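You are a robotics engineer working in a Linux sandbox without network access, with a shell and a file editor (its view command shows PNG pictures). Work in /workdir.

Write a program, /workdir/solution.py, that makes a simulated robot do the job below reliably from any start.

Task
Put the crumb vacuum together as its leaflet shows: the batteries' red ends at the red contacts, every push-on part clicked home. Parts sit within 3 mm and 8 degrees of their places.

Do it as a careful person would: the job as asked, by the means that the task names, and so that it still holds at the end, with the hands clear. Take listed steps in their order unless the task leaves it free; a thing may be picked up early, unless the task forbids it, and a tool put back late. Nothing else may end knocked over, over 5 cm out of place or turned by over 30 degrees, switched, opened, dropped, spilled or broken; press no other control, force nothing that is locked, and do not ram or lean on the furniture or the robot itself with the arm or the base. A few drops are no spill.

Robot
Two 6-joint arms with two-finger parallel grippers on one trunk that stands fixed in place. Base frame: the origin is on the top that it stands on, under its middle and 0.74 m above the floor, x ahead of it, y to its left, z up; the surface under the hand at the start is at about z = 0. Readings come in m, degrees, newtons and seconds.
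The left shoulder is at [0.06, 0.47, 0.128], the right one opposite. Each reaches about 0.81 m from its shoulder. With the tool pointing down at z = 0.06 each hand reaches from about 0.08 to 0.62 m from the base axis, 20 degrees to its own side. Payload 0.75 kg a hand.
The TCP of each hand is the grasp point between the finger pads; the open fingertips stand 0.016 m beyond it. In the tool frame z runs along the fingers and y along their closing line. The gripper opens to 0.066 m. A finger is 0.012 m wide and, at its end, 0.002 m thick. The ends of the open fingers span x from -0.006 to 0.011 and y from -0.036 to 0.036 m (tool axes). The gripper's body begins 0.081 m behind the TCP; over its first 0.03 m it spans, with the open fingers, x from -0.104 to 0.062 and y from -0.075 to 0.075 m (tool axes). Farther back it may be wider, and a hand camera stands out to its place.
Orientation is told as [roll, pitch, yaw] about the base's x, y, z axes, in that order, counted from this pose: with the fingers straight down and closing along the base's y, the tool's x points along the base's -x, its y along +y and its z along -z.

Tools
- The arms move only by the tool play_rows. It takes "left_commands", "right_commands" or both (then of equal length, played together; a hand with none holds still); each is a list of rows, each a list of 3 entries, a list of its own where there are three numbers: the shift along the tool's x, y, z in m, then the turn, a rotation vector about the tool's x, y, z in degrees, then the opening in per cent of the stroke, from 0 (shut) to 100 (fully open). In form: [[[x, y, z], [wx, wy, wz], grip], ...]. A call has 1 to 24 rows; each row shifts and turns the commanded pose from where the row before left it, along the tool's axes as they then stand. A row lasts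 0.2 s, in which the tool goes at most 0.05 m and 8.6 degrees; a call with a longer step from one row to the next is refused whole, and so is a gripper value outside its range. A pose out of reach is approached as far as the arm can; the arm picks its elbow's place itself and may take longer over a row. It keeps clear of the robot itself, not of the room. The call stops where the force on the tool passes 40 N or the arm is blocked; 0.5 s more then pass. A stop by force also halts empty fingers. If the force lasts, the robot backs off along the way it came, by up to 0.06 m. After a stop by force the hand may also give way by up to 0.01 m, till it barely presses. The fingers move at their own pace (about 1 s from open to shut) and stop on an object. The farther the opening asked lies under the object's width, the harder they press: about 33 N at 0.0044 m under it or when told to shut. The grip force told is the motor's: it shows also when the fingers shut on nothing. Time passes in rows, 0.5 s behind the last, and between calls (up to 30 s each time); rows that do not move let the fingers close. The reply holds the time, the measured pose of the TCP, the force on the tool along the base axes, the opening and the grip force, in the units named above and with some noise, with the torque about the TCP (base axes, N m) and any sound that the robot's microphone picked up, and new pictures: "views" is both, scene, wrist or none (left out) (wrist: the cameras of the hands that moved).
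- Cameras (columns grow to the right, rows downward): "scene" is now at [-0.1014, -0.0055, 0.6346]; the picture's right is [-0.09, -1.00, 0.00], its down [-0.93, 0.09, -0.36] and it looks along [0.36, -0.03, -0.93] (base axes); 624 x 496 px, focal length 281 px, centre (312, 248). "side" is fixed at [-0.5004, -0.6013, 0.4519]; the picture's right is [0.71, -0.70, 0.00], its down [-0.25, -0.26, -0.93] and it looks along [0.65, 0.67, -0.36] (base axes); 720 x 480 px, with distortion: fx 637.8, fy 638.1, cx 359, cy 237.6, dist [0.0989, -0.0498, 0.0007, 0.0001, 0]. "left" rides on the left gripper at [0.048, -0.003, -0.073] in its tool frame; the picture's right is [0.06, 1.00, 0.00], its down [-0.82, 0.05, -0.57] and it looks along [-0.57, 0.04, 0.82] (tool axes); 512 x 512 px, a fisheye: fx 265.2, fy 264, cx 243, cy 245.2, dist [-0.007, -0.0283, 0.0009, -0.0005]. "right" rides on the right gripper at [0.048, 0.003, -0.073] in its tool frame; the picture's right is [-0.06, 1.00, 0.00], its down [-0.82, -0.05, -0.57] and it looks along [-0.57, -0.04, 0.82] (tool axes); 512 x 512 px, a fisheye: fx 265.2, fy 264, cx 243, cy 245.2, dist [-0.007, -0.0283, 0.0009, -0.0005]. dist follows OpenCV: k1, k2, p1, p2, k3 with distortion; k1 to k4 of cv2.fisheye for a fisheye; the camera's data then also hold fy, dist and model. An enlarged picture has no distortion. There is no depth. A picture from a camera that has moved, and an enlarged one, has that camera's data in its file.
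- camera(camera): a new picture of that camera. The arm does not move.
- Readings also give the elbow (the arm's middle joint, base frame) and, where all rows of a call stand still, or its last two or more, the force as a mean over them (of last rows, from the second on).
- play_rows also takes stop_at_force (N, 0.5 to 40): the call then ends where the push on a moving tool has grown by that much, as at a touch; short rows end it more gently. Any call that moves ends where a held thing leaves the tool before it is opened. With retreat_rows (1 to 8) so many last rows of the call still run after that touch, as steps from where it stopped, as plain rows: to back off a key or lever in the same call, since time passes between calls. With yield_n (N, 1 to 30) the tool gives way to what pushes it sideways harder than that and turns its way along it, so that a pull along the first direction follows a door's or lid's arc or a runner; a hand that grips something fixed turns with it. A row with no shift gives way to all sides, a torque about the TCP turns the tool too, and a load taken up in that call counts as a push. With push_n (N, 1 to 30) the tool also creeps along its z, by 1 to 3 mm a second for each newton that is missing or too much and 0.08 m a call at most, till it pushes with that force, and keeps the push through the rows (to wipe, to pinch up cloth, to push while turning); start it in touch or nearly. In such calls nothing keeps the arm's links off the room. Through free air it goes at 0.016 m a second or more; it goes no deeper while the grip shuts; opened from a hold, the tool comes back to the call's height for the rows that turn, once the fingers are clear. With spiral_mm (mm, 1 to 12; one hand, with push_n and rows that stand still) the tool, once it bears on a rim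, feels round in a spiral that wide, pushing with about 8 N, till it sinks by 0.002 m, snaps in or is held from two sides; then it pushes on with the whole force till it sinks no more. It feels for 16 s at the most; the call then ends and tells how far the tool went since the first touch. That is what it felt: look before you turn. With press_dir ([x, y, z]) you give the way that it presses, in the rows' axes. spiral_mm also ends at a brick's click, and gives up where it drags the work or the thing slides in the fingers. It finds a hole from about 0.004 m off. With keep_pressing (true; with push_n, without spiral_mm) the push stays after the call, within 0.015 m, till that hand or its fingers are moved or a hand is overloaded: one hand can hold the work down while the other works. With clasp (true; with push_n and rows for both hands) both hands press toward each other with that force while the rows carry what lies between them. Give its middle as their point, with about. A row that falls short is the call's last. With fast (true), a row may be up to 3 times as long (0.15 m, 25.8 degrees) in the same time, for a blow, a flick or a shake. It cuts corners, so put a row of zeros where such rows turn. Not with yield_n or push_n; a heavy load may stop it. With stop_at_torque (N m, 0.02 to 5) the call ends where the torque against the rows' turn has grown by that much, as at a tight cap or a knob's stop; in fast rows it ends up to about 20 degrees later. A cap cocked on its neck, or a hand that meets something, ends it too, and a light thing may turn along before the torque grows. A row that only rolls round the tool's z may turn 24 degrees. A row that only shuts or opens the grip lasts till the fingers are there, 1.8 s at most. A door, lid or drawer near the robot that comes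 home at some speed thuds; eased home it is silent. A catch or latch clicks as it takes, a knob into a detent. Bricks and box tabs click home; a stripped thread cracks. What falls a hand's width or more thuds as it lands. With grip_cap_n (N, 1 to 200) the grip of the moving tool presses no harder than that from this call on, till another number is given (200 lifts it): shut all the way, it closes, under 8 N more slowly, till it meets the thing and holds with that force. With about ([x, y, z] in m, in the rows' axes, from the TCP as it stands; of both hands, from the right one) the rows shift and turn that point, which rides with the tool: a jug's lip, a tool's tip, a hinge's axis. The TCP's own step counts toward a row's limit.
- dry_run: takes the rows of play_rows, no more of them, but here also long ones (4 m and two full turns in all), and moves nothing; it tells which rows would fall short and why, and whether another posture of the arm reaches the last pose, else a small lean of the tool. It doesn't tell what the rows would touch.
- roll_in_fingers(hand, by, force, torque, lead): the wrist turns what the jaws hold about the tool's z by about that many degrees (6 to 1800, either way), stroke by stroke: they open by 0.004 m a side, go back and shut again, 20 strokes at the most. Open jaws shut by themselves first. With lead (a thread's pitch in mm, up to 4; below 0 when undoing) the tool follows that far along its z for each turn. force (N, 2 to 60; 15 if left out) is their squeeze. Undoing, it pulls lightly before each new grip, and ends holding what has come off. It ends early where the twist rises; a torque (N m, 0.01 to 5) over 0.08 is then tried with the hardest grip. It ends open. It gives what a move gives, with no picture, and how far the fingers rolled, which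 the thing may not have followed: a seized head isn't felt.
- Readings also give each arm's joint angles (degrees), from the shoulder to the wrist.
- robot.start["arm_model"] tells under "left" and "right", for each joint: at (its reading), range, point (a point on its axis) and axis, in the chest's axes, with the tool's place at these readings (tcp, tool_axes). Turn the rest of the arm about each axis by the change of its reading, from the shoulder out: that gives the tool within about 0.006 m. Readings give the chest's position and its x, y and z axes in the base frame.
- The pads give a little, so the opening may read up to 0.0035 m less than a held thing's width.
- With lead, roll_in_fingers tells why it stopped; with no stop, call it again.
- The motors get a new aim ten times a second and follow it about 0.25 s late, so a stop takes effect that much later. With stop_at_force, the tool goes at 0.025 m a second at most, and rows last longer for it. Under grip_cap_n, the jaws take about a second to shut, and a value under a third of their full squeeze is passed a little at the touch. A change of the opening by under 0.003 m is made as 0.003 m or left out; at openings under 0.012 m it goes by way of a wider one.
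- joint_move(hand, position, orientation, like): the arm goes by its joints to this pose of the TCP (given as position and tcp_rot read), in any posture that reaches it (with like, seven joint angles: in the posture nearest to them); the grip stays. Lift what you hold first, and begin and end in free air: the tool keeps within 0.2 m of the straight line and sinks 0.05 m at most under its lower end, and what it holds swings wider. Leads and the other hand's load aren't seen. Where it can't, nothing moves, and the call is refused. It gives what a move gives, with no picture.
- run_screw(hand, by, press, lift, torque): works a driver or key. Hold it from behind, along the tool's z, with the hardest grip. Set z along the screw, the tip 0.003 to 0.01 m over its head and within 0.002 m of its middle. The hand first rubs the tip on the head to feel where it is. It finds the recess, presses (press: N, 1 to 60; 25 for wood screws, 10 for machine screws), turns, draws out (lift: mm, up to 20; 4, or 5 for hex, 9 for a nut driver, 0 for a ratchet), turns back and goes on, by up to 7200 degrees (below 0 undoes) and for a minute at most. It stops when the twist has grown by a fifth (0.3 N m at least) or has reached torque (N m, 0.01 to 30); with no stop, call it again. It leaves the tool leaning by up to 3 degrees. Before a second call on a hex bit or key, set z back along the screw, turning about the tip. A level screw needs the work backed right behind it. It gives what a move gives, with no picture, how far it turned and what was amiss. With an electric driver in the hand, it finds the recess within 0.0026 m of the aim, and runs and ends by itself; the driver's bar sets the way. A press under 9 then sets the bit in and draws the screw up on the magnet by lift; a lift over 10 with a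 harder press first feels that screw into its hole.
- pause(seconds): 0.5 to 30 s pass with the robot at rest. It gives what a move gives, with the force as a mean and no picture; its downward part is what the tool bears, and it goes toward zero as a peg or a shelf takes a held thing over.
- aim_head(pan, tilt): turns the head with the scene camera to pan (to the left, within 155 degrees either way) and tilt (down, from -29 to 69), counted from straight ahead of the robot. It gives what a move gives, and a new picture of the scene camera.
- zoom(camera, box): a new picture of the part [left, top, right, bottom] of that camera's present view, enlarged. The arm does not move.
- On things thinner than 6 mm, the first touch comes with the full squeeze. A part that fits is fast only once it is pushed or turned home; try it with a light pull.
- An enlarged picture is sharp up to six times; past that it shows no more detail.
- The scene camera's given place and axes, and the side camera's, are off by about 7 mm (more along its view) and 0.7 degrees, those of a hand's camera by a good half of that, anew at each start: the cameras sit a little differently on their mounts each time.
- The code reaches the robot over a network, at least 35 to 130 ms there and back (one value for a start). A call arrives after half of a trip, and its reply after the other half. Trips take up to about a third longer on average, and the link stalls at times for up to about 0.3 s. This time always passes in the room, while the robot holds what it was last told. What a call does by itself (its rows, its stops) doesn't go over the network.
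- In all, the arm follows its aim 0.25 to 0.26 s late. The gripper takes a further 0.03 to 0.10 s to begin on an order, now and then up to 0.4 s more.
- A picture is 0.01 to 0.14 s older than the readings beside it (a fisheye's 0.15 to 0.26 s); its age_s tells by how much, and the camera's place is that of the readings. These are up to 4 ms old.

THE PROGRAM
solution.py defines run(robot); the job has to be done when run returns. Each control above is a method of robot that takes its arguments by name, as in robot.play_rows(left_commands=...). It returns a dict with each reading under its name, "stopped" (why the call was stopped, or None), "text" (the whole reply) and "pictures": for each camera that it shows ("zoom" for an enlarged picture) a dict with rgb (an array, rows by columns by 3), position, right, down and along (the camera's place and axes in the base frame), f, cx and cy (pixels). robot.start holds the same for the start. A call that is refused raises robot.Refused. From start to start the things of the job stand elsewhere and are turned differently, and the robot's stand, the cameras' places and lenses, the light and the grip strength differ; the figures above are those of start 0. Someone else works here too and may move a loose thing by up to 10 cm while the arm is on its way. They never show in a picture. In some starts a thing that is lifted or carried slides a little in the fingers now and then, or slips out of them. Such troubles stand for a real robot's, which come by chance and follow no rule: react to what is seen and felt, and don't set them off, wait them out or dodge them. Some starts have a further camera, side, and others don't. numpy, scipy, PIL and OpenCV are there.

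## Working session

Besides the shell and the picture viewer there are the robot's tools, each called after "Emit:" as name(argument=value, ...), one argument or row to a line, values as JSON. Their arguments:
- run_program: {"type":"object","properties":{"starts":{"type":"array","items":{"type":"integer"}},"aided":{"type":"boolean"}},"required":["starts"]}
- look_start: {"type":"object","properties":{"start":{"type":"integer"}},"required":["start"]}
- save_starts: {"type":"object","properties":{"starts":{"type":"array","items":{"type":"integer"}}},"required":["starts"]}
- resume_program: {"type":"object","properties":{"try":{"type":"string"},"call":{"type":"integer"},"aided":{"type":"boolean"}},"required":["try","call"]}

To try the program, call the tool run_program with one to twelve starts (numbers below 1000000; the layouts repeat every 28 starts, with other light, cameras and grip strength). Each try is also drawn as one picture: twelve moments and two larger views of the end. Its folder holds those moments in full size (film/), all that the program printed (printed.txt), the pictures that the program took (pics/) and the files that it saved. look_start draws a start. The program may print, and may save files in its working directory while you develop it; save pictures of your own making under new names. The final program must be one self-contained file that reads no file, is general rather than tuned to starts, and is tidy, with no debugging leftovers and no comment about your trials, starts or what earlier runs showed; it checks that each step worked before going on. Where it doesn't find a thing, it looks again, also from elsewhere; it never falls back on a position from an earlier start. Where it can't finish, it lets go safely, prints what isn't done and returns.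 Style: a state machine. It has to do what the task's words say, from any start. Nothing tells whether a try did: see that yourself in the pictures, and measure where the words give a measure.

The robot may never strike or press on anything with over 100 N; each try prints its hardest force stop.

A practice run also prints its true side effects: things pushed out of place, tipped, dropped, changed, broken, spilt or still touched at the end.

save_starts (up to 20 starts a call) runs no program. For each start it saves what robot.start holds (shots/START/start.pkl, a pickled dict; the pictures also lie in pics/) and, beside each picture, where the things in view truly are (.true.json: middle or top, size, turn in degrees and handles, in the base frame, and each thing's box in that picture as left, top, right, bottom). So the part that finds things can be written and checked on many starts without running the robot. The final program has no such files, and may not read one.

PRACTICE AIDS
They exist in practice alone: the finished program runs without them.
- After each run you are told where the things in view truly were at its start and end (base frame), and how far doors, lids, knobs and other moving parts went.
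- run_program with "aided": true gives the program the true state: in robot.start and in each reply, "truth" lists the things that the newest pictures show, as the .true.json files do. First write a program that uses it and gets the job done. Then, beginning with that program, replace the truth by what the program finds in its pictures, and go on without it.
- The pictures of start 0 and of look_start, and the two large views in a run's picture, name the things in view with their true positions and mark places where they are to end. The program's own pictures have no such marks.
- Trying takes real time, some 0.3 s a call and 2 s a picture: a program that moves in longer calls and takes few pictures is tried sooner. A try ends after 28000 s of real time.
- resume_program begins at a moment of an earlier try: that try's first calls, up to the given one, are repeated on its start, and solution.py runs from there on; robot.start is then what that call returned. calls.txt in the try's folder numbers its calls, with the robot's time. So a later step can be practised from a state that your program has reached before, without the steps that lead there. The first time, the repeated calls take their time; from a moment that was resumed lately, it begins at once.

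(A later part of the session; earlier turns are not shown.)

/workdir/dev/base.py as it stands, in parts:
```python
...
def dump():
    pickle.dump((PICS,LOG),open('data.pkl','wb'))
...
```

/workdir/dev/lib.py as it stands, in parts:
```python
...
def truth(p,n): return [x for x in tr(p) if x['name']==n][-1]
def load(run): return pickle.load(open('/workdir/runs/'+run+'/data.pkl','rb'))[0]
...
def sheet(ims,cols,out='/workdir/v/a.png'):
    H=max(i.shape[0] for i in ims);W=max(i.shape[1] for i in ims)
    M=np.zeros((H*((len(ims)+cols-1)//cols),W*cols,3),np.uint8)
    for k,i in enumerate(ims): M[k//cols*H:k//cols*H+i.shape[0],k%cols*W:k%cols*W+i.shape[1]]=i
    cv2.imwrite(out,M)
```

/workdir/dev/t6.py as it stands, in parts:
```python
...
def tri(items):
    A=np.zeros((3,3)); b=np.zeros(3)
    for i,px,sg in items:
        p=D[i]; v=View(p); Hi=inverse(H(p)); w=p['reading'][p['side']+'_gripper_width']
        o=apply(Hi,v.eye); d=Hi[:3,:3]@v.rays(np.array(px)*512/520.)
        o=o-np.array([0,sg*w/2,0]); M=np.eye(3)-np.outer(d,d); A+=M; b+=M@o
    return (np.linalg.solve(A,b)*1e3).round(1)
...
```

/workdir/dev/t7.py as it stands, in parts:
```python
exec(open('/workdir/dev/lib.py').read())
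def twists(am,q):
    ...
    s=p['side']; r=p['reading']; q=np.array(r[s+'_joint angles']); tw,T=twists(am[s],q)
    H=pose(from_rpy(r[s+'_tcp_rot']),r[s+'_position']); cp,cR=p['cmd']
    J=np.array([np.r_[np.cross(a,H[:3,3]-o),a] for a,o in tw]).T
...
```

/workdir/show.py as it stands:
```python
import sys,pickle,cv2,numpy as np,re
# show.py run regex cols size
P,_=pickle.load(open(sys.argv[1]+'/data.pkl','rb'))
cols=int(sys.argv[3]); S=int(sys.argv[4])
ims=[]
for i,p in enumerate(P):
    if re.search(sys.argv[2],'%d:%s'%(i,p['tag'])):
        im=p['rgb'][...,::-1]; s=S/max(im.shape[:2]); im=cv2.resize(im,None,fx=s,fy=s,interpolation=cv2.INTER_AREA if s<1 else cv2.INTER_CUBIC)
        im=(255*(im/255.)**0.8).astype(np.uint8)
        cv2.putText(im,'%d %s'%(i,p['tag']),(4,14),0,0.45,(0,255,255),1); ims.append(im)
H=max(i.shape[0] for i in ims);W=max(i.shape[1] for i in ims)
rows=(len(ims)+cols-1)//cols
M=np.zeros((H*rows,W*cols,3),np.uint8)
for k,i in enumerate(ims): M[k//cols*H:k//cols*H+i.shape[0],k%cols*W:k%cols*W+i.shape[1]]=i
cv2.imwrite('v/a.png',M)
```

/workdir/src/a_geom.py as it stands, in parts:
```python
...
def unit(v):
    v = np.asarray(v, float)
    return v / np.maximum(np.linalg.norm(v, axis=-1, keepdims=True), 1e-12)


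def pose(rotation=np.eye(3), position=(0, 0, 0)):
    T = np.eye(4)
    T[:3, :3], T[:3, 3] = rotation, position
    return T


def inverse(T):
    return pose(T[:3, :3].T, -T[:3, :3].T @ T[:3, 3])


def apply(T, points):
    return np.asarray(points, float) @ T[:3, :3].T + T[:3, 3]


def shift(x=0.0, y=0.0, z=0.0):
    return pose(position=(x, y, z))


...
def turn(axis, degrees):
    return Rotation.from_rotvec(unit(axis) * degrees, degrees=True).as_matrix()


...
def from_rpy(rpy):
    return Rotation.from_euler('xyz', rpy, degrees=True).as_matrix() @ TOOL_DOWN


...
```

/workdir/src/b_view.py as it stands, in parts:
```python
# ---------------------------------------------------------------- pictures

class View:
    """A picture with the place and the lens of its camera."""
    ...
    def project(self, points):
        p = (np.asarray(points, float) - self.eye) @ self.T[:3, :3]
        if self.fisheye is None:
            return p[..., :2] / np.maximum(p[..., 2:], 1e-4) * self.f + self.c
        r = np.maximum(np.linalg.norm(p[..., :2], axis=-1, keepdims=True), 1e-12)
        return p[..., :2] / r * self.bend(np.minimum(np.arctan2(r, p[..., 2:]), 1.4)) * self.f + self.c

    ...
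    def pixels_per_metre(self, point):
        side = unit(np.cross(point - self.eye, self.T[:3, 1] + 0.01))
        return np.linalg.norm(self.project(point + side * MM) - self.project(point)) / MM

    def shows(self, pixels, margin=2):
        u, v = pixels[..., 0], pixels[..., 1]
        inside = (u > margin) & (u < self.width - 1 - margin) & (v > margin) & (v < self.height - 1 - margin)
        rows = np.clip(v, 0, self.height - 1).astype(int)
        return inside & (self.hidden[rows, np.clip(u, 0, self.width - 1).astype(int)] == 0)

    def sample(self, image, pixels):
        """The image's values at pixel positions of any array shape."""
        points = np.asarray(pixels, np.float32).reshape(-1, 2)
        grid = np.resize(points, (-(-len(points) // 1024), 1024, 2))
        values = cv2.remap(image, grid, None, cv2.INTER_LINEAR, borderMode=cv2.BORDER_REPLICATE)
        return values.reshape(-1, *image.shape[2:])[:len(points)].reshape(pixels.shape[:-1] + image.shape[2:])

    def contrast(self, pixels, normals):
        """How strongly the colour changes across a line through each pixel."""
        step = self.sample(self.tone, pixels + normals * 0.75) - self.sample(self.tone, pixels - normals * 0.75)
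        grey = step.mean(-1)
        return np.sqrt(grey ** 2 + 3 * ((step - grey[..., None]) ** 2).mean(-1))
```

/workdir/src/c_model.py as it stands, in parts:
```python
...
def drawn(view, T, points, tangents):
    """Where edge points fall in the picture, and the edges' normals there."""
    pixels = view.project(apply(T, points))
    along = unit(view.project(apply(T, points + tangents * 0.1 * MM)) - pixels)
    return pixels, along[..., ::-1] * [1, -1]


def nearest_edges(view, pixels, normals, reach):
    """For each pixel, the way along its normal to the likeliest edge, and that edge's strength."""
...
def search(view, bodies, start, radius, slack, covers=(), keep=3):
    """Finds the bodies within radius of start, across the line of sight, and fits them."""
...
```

View /workdir/v/a.png

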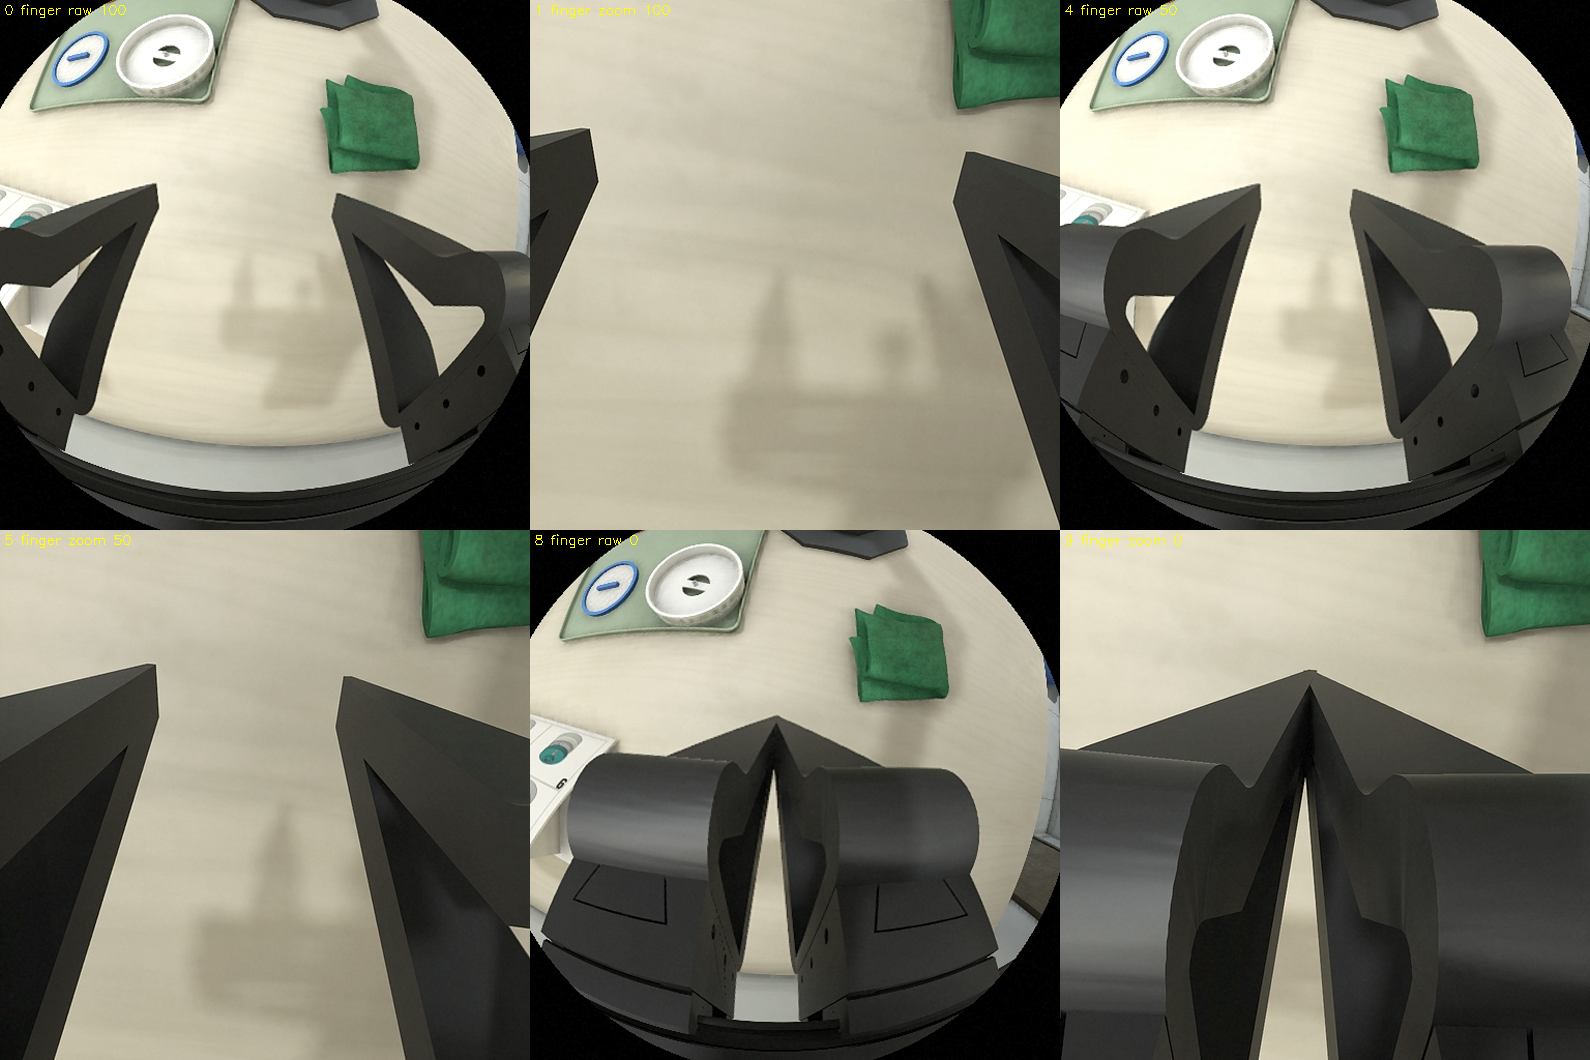

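```bash
cd /workdir && cat > dev/fing.py <<'EOF'
exec(open('/workdir/dev/lib.py').read())
obs=[]  # (camera id, view in tool frame, width)
def add(cid,pic,rd,s):
    v=View(pic); H=pose(from_rpy(rd[s+'_tcp_rot']),rd[s+'_position']); v.T=inverse(H)@v.T; v.T0=v.T.copy(); del v.colour
    obs.append((cid,v,rd[s+'_gripper_width']))
for k in range(3):
    for p in load('007_start%d'%k):
        if p['tag'].startswith('finger') and not p['tag'].endswith(' 0'): add((k,p['side']),p,p['reading'],p['side'])
for k in list(range(3,30)):
    S=pickle.load(open('/workdir/shots/%d/start.pkl'%k,'rb'))
    for s in('left','right'): add((k,s),S['pictures'][s],S,s)
cams=sorted({o[0] for o in obs}); X={c:np.zeros(6) for c in cams}
m=np.array([11,0,16, 1.5,0,16, -24,6.8,-51, 11,1.5,16, 22,14,-35.])
def pts(m,w):
    A,B,C,A2,D=m.reshape(5,3)*MM; P=[];Tn=[]
    for sg in(-1,1):
        for a,b,lo,hi,n in((A,B,.15,.85,8),(B,C,.04,.85,24),(A2,D,.05,.8,24)):
            t=np.linspace(lo,hi,n)[:,None]; p=(a+t*(b-a)+[0,w/2,0])*[1,sg,1]; P.append(p); Tn.append(np.tile(unit((b-a)*[1,sg,1]),(n,1)))
    return np.concatenate(P),np.concatenate(Tn)
def setcam(v,x): v.T=v.T0@pose(Rotation.from_rotvec(x[3:],degrees=True).as_matrix(),x[:3]*MM)
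def meas(v,w,x,reach):
    setcam(v,x); P,t=pts(m,w); px,n=drawn(v,np.eye(4),P,t); sc=v.pixels_per_metre(np.zeros(3))/3000
    way,st=nearest_edges(v,px,n,reach*sc); goal=px+way[:,None]*n
    g=v.tone.mean(2); d=abs(v.sample(g,goal+2*n)-v.sample(g,goal-2*n))
    return goal,n,st*v.shows(px)*(d>0.25),sc
# coarse start by sweeping
for c in cams:
    v,w=[(o[1],o[2]) for o in obs if o[0]==c][0]; P,t=pts(m,w); px,n=drawn(v,np.eye(4),P,t)
    g=np.arange(-9,9.1,.75); off=np.stack(np.meshgrid(g,g,g[::2]),-1).reshape(-1,3)*MM
    q=v.project(P[::2]-(off@v.T0[:3,:3].T)[:,None]); sc=np.tanh(v.contrast(q,n[::2]*1.5)/0.6).mean(1); X[c][:3]=off[sc.argmax()]/MM
for it,reach in enumerate([8,6,4,3,3,2,2,2]):
    N=15+6*len(cams); Hs=np.zeros((N,N)); b=np.zeros(N); R=[]
    for c,v,w in obs:
        x=X[c]; goal,n,st,sc=meas(v,w,x,reach)
        def res(mm,xx): setcam(v,xx); return ((goal-v.project(pts(mm,w)[0]))*n).sum(1)/sc
        r=res(m,x); J=np.zeros((len(r),N)); k=15+6*cams.index(c)
        for i in range(15): J[:,i]=(r-res(m+np.eye(15)[i]*.01,x))/.01
        for i in range(6): J[:,k+i]=(r-res(m,x+np.eye(6)[i]*.01))/.01
        wt=st/(1+(r/(0.3*reach))**2)**2*2; Hs+=J.T*wt@J; b+=J.T*wt@r; R.append(np.median(abs(r[st>0])))
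    pr=np.r_[np.full(15,1/2.**2),np.tile([1/2.5**2,1/2.5**2,1/4.**2]+[1/.35**2]*3,len(cams))]; cur=np.r_[np.zeros(15),np.concatenate([X[c] for c in cams])]
    for i in (8,11,14): pr[i]=1e4
    d=np.linalg.solve(Hs+np.diag(pr),b-pr*cur); m=m+d[:15]
    for i,c in enumerate(cams): X[c]=X[c]+d[15+6*i:21+6*i]
    print(it,np.percentile(R,[50,90,100]).round(2),m.round(1))
A=np.array([X[c] for c in cams]); print('mean',A.mean(0).round(2),'sd',A.std(0).round(2),'max',abs(A).max(0).round(1))
for c in cams[:6]: print(c,X[c].round(2))
ims=[]
for c,v,w in obs[:8]+obs[48:52]:
    setcam(v,X[c]); im=v.rgb[...,::-1].copy()
    for q in v.project(pts(m,w)[0]): cv2.circle(im,(int(q[0]*8),int(q[1]*8)),8,(0,255,255),-1,cv2.LINE_AA,3)
    ims.append(cv2.resize(im,(400,400)))
sheet(ims,4)
EOF
time python3 dev/fing.py
```

```text
0 [0.87 1.32 1.82] [ 11.    0.1  15.4  -0.2  -0.   15.1 -24.5   6.7 -51.    9.2   1.3  16.   20.2  19.6 -35. ]
1 [0.21 0.54 0.88] [ 11.    0.1  15.5  -0.3  -0.1  15.  -24.7   6.7 -51.    8.9   1.6  16.   19.5  22.4 -35. ]
2 [0.15 0.43 0.69] [ 10.9   0.1  15.5  -0.4  -0.1  15.1 -24.7   6.7 -51.    8.8   1.8  16.   19.3  23.1 -35. ]
3 [0.14 0.41 0.74] [ 10.9   0.1  15.5  -0.4  -0.1  15.1 -24.7   6.7 -51.    8.8   2.   16.   19.3  23.3 -35. ]
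4 [0.13 0.41 0.76] [ 10.9   0.1  15.5  -0.4  -0.1  15.1 -24.7   6.7 -51.    8.8   2.   16.   19.2  23.3 -35. ]
5 [0.13 0.41 0.78] [ 10.9   0.1  15.5  -0.4  -0.1  15.1 -24.8   6.7 -51.    8.7   2.   16.   19.2  23.3 -35. ]
6 [0.13 0.4  0.84] [ 10.9   0.1  15.5  -0.4  -0.1  15.  -24.8   6.7 -51.    8.7   2.   16.   19.2  23.4 -35. ]
7 [0.13 0.41 0.91] [ 10.9   0.1  15.5  -0.4  -0.1  15.  -24.8   6.7 -51.    8.7   1.9  16.   19.2  23.4 -35. ]
mean [-0.33 -0.05 -0.02 -0.01  0.12  0.  ] sd [2.4  2.55 3.97 0.26 0.28 0.24] max [ 6.1  5.9 10.3  0.7  0.9  0.6]
(0, 'left') [-2.94  1.35  0.01  0.72  0.11 -0.17]
(0, 'right') [-3.82  2.52  0.5  -0.25  0.13  0.26]
(1, 'left') [ 1.84  5.26 -0.17 -0.35  0.37 -0.02]
(1, 'right') [ 1.01 -0.67 -6.03  0.07 -0.03 -0.31]
(2, 'left') [-1.03  0.2  -1.83  0.52  0.48 -0.43]
(2, 'right') [-1.95 -0.63 -2.96  0.29 -0.47  0.13]
real	0m39.258s
user	0m54.237s
sys	0m5.424s
```

View /workdir/v/a.png

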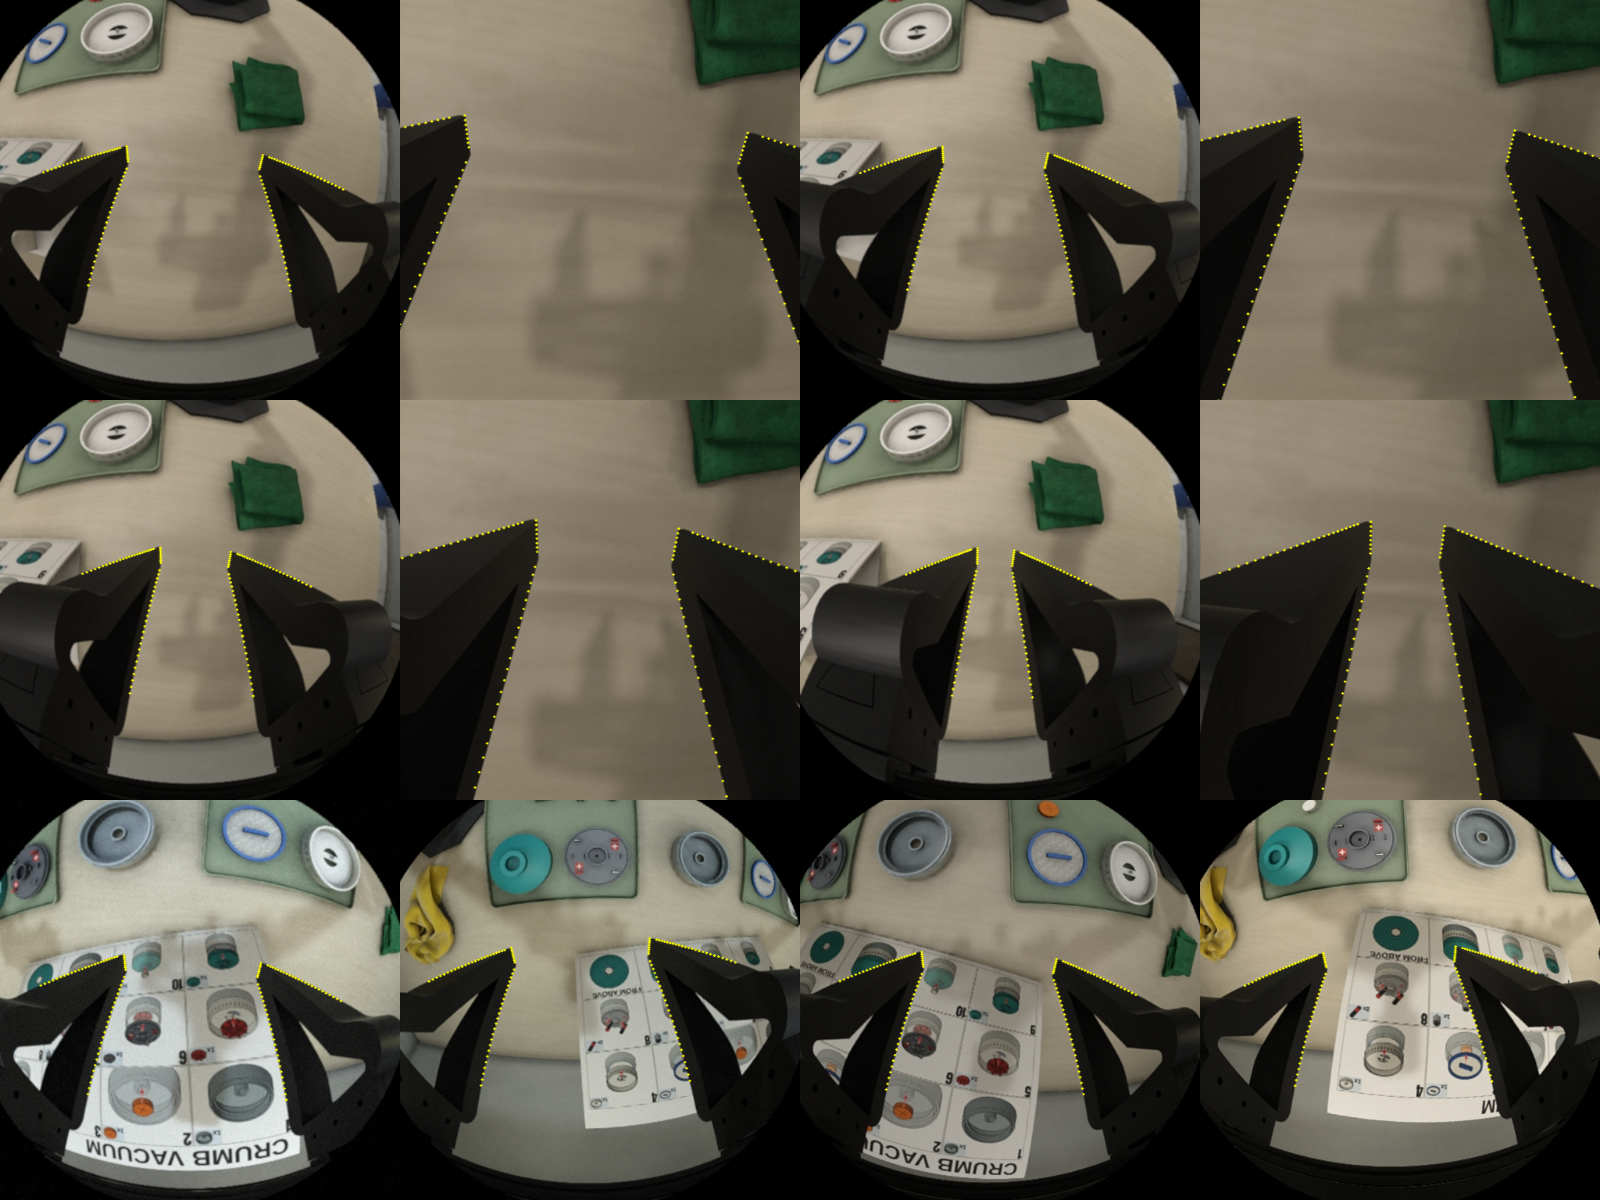

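```bash
cd /workdir && cat dev/t2.py | head -30; cat > dev/t8.py <<'EOF'
exec(open('/workdir/dev/lib.py').read())
D=load('006_start0')
def find(p,name,shape,z):
    v=View(p); t=truth(p,name); c=np.array(t['centre']); best=None
    for dz in (-.012,-.006,0,.006,.012):
        T=pose(turn(UP,t['yaw']),[c[0],c[1],z+dz])
        f=search(v,[(shape,np.eye(4))],T,0.03,(30,30,12,5,0.01))
        if best is None or f.support>best.support: best=f
    return v,best
def rect(v,T,z,half=55,s=7):
    g=(np.arange(-half*s,half*s)+.5)/s*MM; x,y=np.meshgrid(g,-g)
    im=v.sample(v.rgb,v.project(apply(T,np.dstack([x,y,x*0+z*MM]))))[...,::-1]; im=(255*(im/255.)**0.6).astype(np.uint8).copy()
    for k in range(-50,51,10):
        u=int((k+half)*s); im[u,::4]=(0,255,255); im[::4,u]=(0,255,255)
    return im
if __name__=='__main__':
    ims=[];out={}
    for i in (50,48,11,12,52):
        v,f=find(D[i],'battery deck',DECK,0.004); print(i,f.support,f.T[:3,3]); out[i]=f.T
        if i in(50,48): ims+=[rect(v,f.T,13.9),rect(v,f.T,26)]
    pickle.dump(out,open('dev/deckposes.pkl','wb'))
    sheet(ims,2)
EOF
time python3 dev/t8.py
```

```text
exec(open('/workdir/dev/lib.py').read())
from scipy.ndimage import maximum_filter
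N={'dust pot':POT,'fan housing':HOUSING,'battery deck':DECK,'top shell':SHELL,'mesh filter':FILTER,'fan wheel':FAN,'inlet valve':VALVE,'push button':BUTTON}
D={r:load(r) for r in ('006_start0','006_start13')}
poses=pickle.load(open('/workdir/dev/poses.pkl','rb'))
def hough(name,sel,rmax,zmax,res=0.1):
    rr,zz=np.meshgrid(np.arange(0.5,rmax,res)*MM,np.arange(zmax,-2,-res)*MM); S=0
    for run,i,n,T in poses:
        if n!=name or (run,i) not in sel: continue
        v=View(D[run][i]); acc=0
        for a in np.linspace(0,2*np.pi,90,endpoint=False):
            P=np.stack([rr*np.cos(a),rr*np.sin(a),zz],-1); t=np.array([-np.sin(a),np.cos(a),0])
            u,nn=drawn(v,T,P,t); acc=acc+np.tanh(np.maximum(v.contrast(u,nn)-v.grain,0)/0.15)
        S=S+acc/90/len(sel)
    from scipy.ndimage import gaussian_filter
    S=S-gaussian_filter(S,12)
    pk=np.argwhere((S==maximum_filter(S,7))&(S>0.045)&(rr>0.002))
    print(name,sorted([(round(float(rr[a,b]*1e3),1),round(float(zz[a,b]*1e3),1),round(float(S[a,b]),2)) for a,b in pk],key=lambda x:-x[2])[:22])
    M=cv2.applyColorMap((np.clip(S/S.max()*1.2+0.1,0,1)*255).astype(np.uint8),cv2.COLORMAP_INFERNO); k=1/res
    for r in range(10,rmax,10): cv2.putText(M,str(r),(int((r-.5)*k),M.shape[0]-3),0,0.35,(0,255,0)); M[::4,int((r-.5)*k)]=(0,255,0)
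    for z in range(0,zmax,10): cv2.putText(M,str(z),(0,int((zmax-z)*k)),0,0.35,(0,255,0)); M[int((zmax-z)*k),::4]=(0,255,0)
    return M
a,b='006_start0','006_start13'
sheet([hough('dust pot',[(b,22),(b,24),(b,26)],58,45),hough('fan housing',[(b,38),(a,36)],58,45),hough('battery deck',[(b,48),(b,50),(b,52),(a,48),(a,52)],58,45),hough('mesh filter',[(b,28),(b,30),(b,32)],58,20),hough('fan wheel',[(b,40),(b,42),(a,40),(a,42)],32,20,0.06),hough('push button',[(b,60),(b,62),(a,60),(a,62)],15,22,0.05)],3)
50 0.8921790608172581 [ 0.2369 -0.171   0.0016]
48 0.7699396868831149 [ 0.2353 -0.169   0.0027]
11 0.8194478966617375 [ 0.2443 -0.1787 -0.0001]
12 0.8417259223079377 [ 0.2419 -0.183   0.003 ]
52 0.8340373072986181 [ 0.2317 -0.1664  0.0017]
real	0m12.502s
user	0m11.801s
sys	0m1.089s
```

View /workdir/v/a.png

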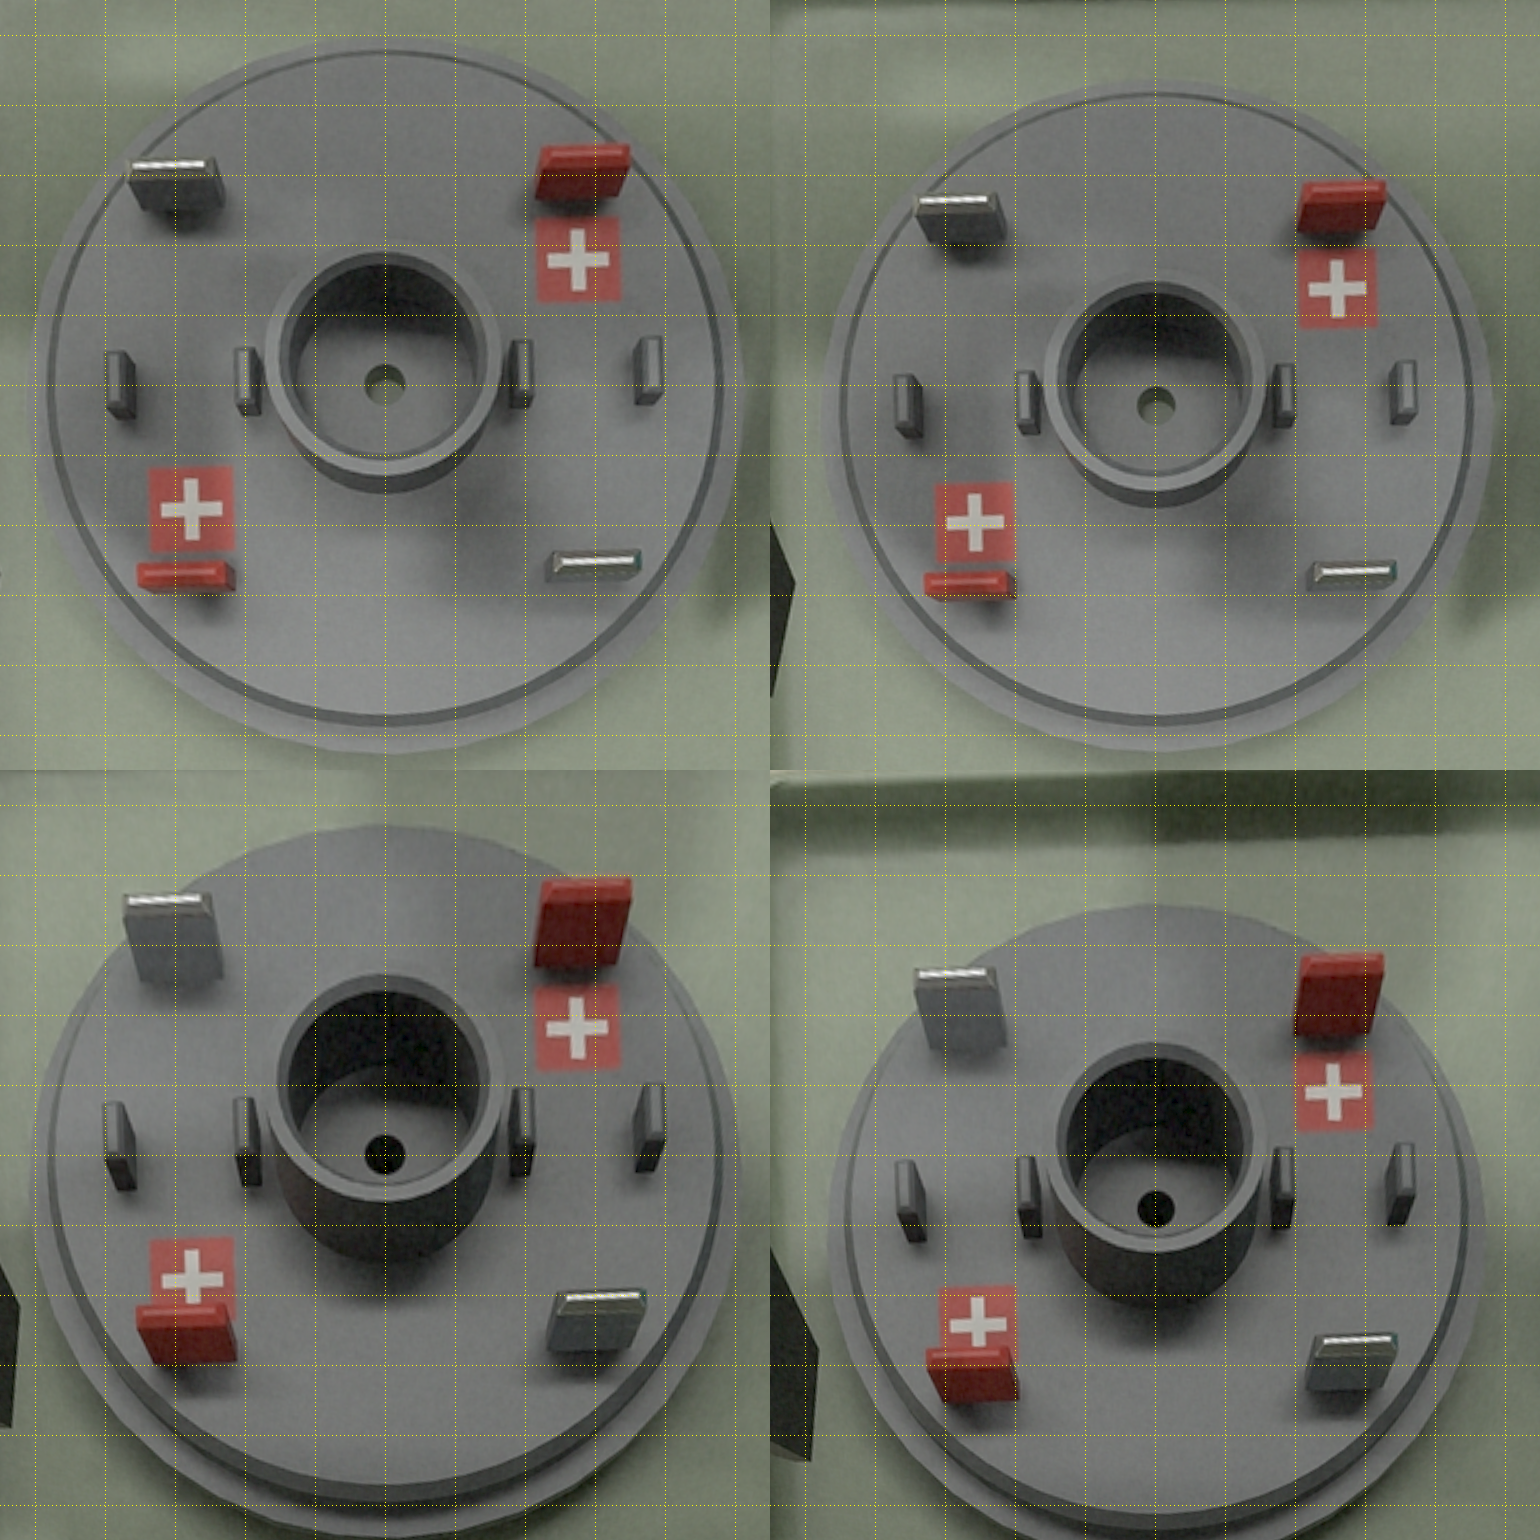

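```bash
cd /workdir && cat > dev/t7.py <<'EOF'
exec(open('/workdir/dev/lib.py').read())
def twists(am,q):
    T=shift(z=0.128); out=[]
    for j in range(7):
        a=np.array(am['axis'][j]); 
        if not a.any(): continue
        p=np.array(am['point'][j]); out.append((T[:3,:3]@unit(a),apply(T,p)))
        R=turn(a,q[j]-am['at'][j]); T=T@pose(R,p-R@p)
    return out,T
for k in range(3):
  S=pickle.load(open('/workdir/shots/%d/start.pkl'%k,'rb')); am=S['arm_model']
  P=load('007_start%d'%k)
  for side in('left','right'):
    L=[];Ta=[];E=[]
    for i,p in enumerate(P):
        if 'reading' not in p or 'kin' not in p['tag'] or p['side']!=side: continue
        s=p['side']; r=p['reading']; q=np.array(r[s+'_joint angles']); tw,T=twists(am[s],q)
        H=pose(from_rpy(r[s+'_tcp_rot']),r[s+'_position']); cp,cR=p['cmd']
        E.append((apply(T,am[s]['tcp'])-H[:3,3])/MM)
        J=np.array([np.r_[np.cross(a,H[:3,3]-o),a] for a,o in tw]).T
        e=np.r_[cp-H[:3,3],Rotation.from_matrix(cR@H[:3,:3].T).as_rotvec()]
        if np.linalg.norm(e[:3])>0.03: continue
        L.append(np.linalg.solve(J,e)); Ta.append(-J.T@np.r_[r[s+'_wrist_force'],r[s+'_moment']])
    L=np.array(L);Ta=np.array(Ta)
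    print(k,side,'K',[round(np.polyfit(L[:,j],Ta[:,j],1)[0],1) for j in range(6)],'r',[round(np.corrcoef(L[:,j],Ta[:,j])[0,1],2) for j in range(6)])
    print('    lag lo',np.degrees(np.percentile(L,8,axis=0)).round(2),'hi',np.degrees(np.percentile(L,92,axis=0)).round(2),'tau',np.percentile(Ta,8,axis=0).round(2),np.percentile(Ta,92,axis=0).round(2),'fk',np.abs(E).max(0).round(1))
print({k:v for k,v in P[12].items() if k not in('rgb','truth','reading')}); print(P[12]['reading'])
EOF
python3 dev/t7.py
```

```text
0 left K [np.float64(53.8), np.float64(9.9), np.float64(272.6), np.float64(-18.0), np.float64(-113.7), np.float64(18.1)] r [np.float64(0.61), np.float64(0.1), np.float64(0.83), np.float64(-0.22), np.float64(-0.24), np.float64(0.93)]
    lag lo [-0.17 -1.96 -0.87 -0.3  -0.32 -0.47] hi [ 0.23 -0.44  0.21 -0.02  0.16  0.25] tau [-0.4  -0.89 -3.03 -0.27 -2.07 -0.13] [0.27 1.64 3.42 0.12 2.58 0.11] fk [0.7 0.5 0.6]
0 right K [np.float64(34.3), np.float64(-20.8), np.float64(242.0), np.float64(-3.0), np.float64(-158.4), np.float64(11.9)] r [np.float64(0.37), np.float64(-0.17), np.float64(0.87), np.float64(-0.05), np.float64(-0.37), np.float64(0.84)]
    lag lo [-0.23 -1.66 -1.07  0.02 -0.35 -0.41] hi [ 0.26 -0.35  0.17  0.21  0.24  0.28] tau [-0.53 -1.34 -3.77 -0.18 -2.45 -0.09] [0.3  1.73 3.31 0.24 2.54 0.08] fk [0.6 0.6 0.7]
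1 left K [np.float64(34.7), np.float64(20.4), np.float64(244.3), np.float64(-35.1), np.float64(-115.0), np.float64(14.9)] r [np.float64(0.53), np.float64(0.18), np.float64(0.78), np.float64(-0.45), np.float64(-0.26), np.float64(0.9)]
    lag lo [-0.32 -1.89 -0.8  -0.07 -0.35 -0.5 ] hi [ 0.23 -0.4   0.27  0.18  0.13  0.32] tau [-0.21 -1.31 -3.4  -0.22 -2.1  -0.13] [0.38 1.64 3.25 0.17 2.42 0.12] fk [0.5 0.5 0.8]
1 right K [np.float64(37.4), np.float64(9.9), np.float64(233.7), np.float64(-18.3), np.float64(-6.4), np.float64(15.5)] r [np.float64(0.47), np.float64(0.08), np.float64(0.79), np.float64(-0.26), np.float64(-0.02), np.float64(0.93)]
    lag lo [-0.2  -1.71 -0.75 -0.08 -0.44 -0.53] hi [ 0.29 -0.49  0.3   0.08 -0.01  0.42] tau [-0.31 -1.   -3.02 -0.15 -1.88 -0.11] [0.35 1.59 2.69 0.24 1.79 0.14] fk [0.6 0.6 0.7]
2 left K [np.float64(56.0), np.float64(25.0), np.float64(225.5), np.float64(-4.9), np.float64(-107.2), np.float64(12.7)] r [np.float64(0.67), np.float64(0.24), np.float64(0.82), np.float64(-0.09), np.float64(-0.3), np.float64(0.9)]
    lag lo [-0.26 -1.92 -0.89 -0.29 -0.31 -0.31] hi [ 0.34 -0.36  0.17  0.11  0.22  0.44] tau [-0.34 -1.18 -2.72 -0.2  -1.7  -0.11] [0.52 1.88 3.06 0.2  2.27 0.09] fk [0.4 0.4 0.6]
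2 right K [np.float64(29.3), np.float64(15.9), np.float64(217.4), np.float64(-35.0), np.float64(58.2), np.float64(16.1)] r [np.float64(0.39), np.float64(0.14), np.float64(0.63), np.float64(-0.37), np.float64(0.2), np.float64(0.92)]
    lag lo [-0.28 -1.53 -0.8  -0.08 -0.5  -0.39] hi [ 0.29 -0.3   0.22  0.09  0.17  0.37] tau [-0.38 -0.88 -3.38 -0.19 -2.06 -0.11] [0.43 1.72 3.16 0.27 2.32 0.11] fk [0.5 0.5 0.6]
{'position': array([0.1705, 0.0412, 0.1643]), 'right': array([0.9975, 0.0707, 0.0011]), 'down': array([ 0.0578, -0.8233,  0.5646]), 'along': array([ 0.0408, -0.5632, -0.8254]), 'f': 265.2, 'cx': 243.0, 'cy': 245.2, 'fy': 264.0, 'dist': array([-0.007 , -0.0283,  0.0009, -0.0005]), 'model': 'fisheye', 'age_s': 0.175, 'tag': 'kin yaw -90', 'cmd': (array([ 0.173, -0.008,  0.095]), array([[-0.,  1.,  0.],
       [ 1.,  0.,  0.],
       [ 0.,  0., -1.]])), 'side': 'left'}
{'stopped': None, 'time': 29.5, 'left_position': [0.1743, -0.0055, 0.0902], 'left_tcp_rot': [-0.1, 0.9, -89.4], 'left_wrist_force': [0.4, -1.0, 2.3], 'left_moment': [0.06, 0.1, 0.11], 'left_gripper_width': 0.0658, 'left_gripper_force': 0.0, 'left_joint angles': [76.5, 29.7, 0.0, 73.6, -0.1, 77.6, -12.9], 'left_elbow': [0.1071, 0.275, 0.3592], 'right_position': [0.2491, -0.4194, 0.2465], 'right_tcp_rot': [-0.2, 0.7, -0.1], 'right_wrist_force': [0.9, 1.7, 0.8], 'right_moment': [-0.03, -0.04, -0.08], 'right_gripper_width': 0.066, 'right_gripper_force': 0.0, 'right_joint angles': [14.9, -30.3, 0.0, 114.8, 0.0, 96.3, 15.0], 'right_elbow': [-0.037, -0.4961, 0.417], "left joints allow a turn about the tool's z of": [160.0, -180.0], 'chest position': [-0.0001, -0.0001, 0.1282], 'chest axes': [[1.0, 0.0, 0.0], [0.0, 1.0, 0.0], [0.0, 0.0, 1.0]], 'head pan, tilt': [5.2, 68.8]}
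```

```bash
cd /workdir && python3 show.py runs/006_start13 '^(3|4|7|8|17|18|28|30|32|34|38|40|42|44|64|68):' 4 400
```

```text
(no output)
```

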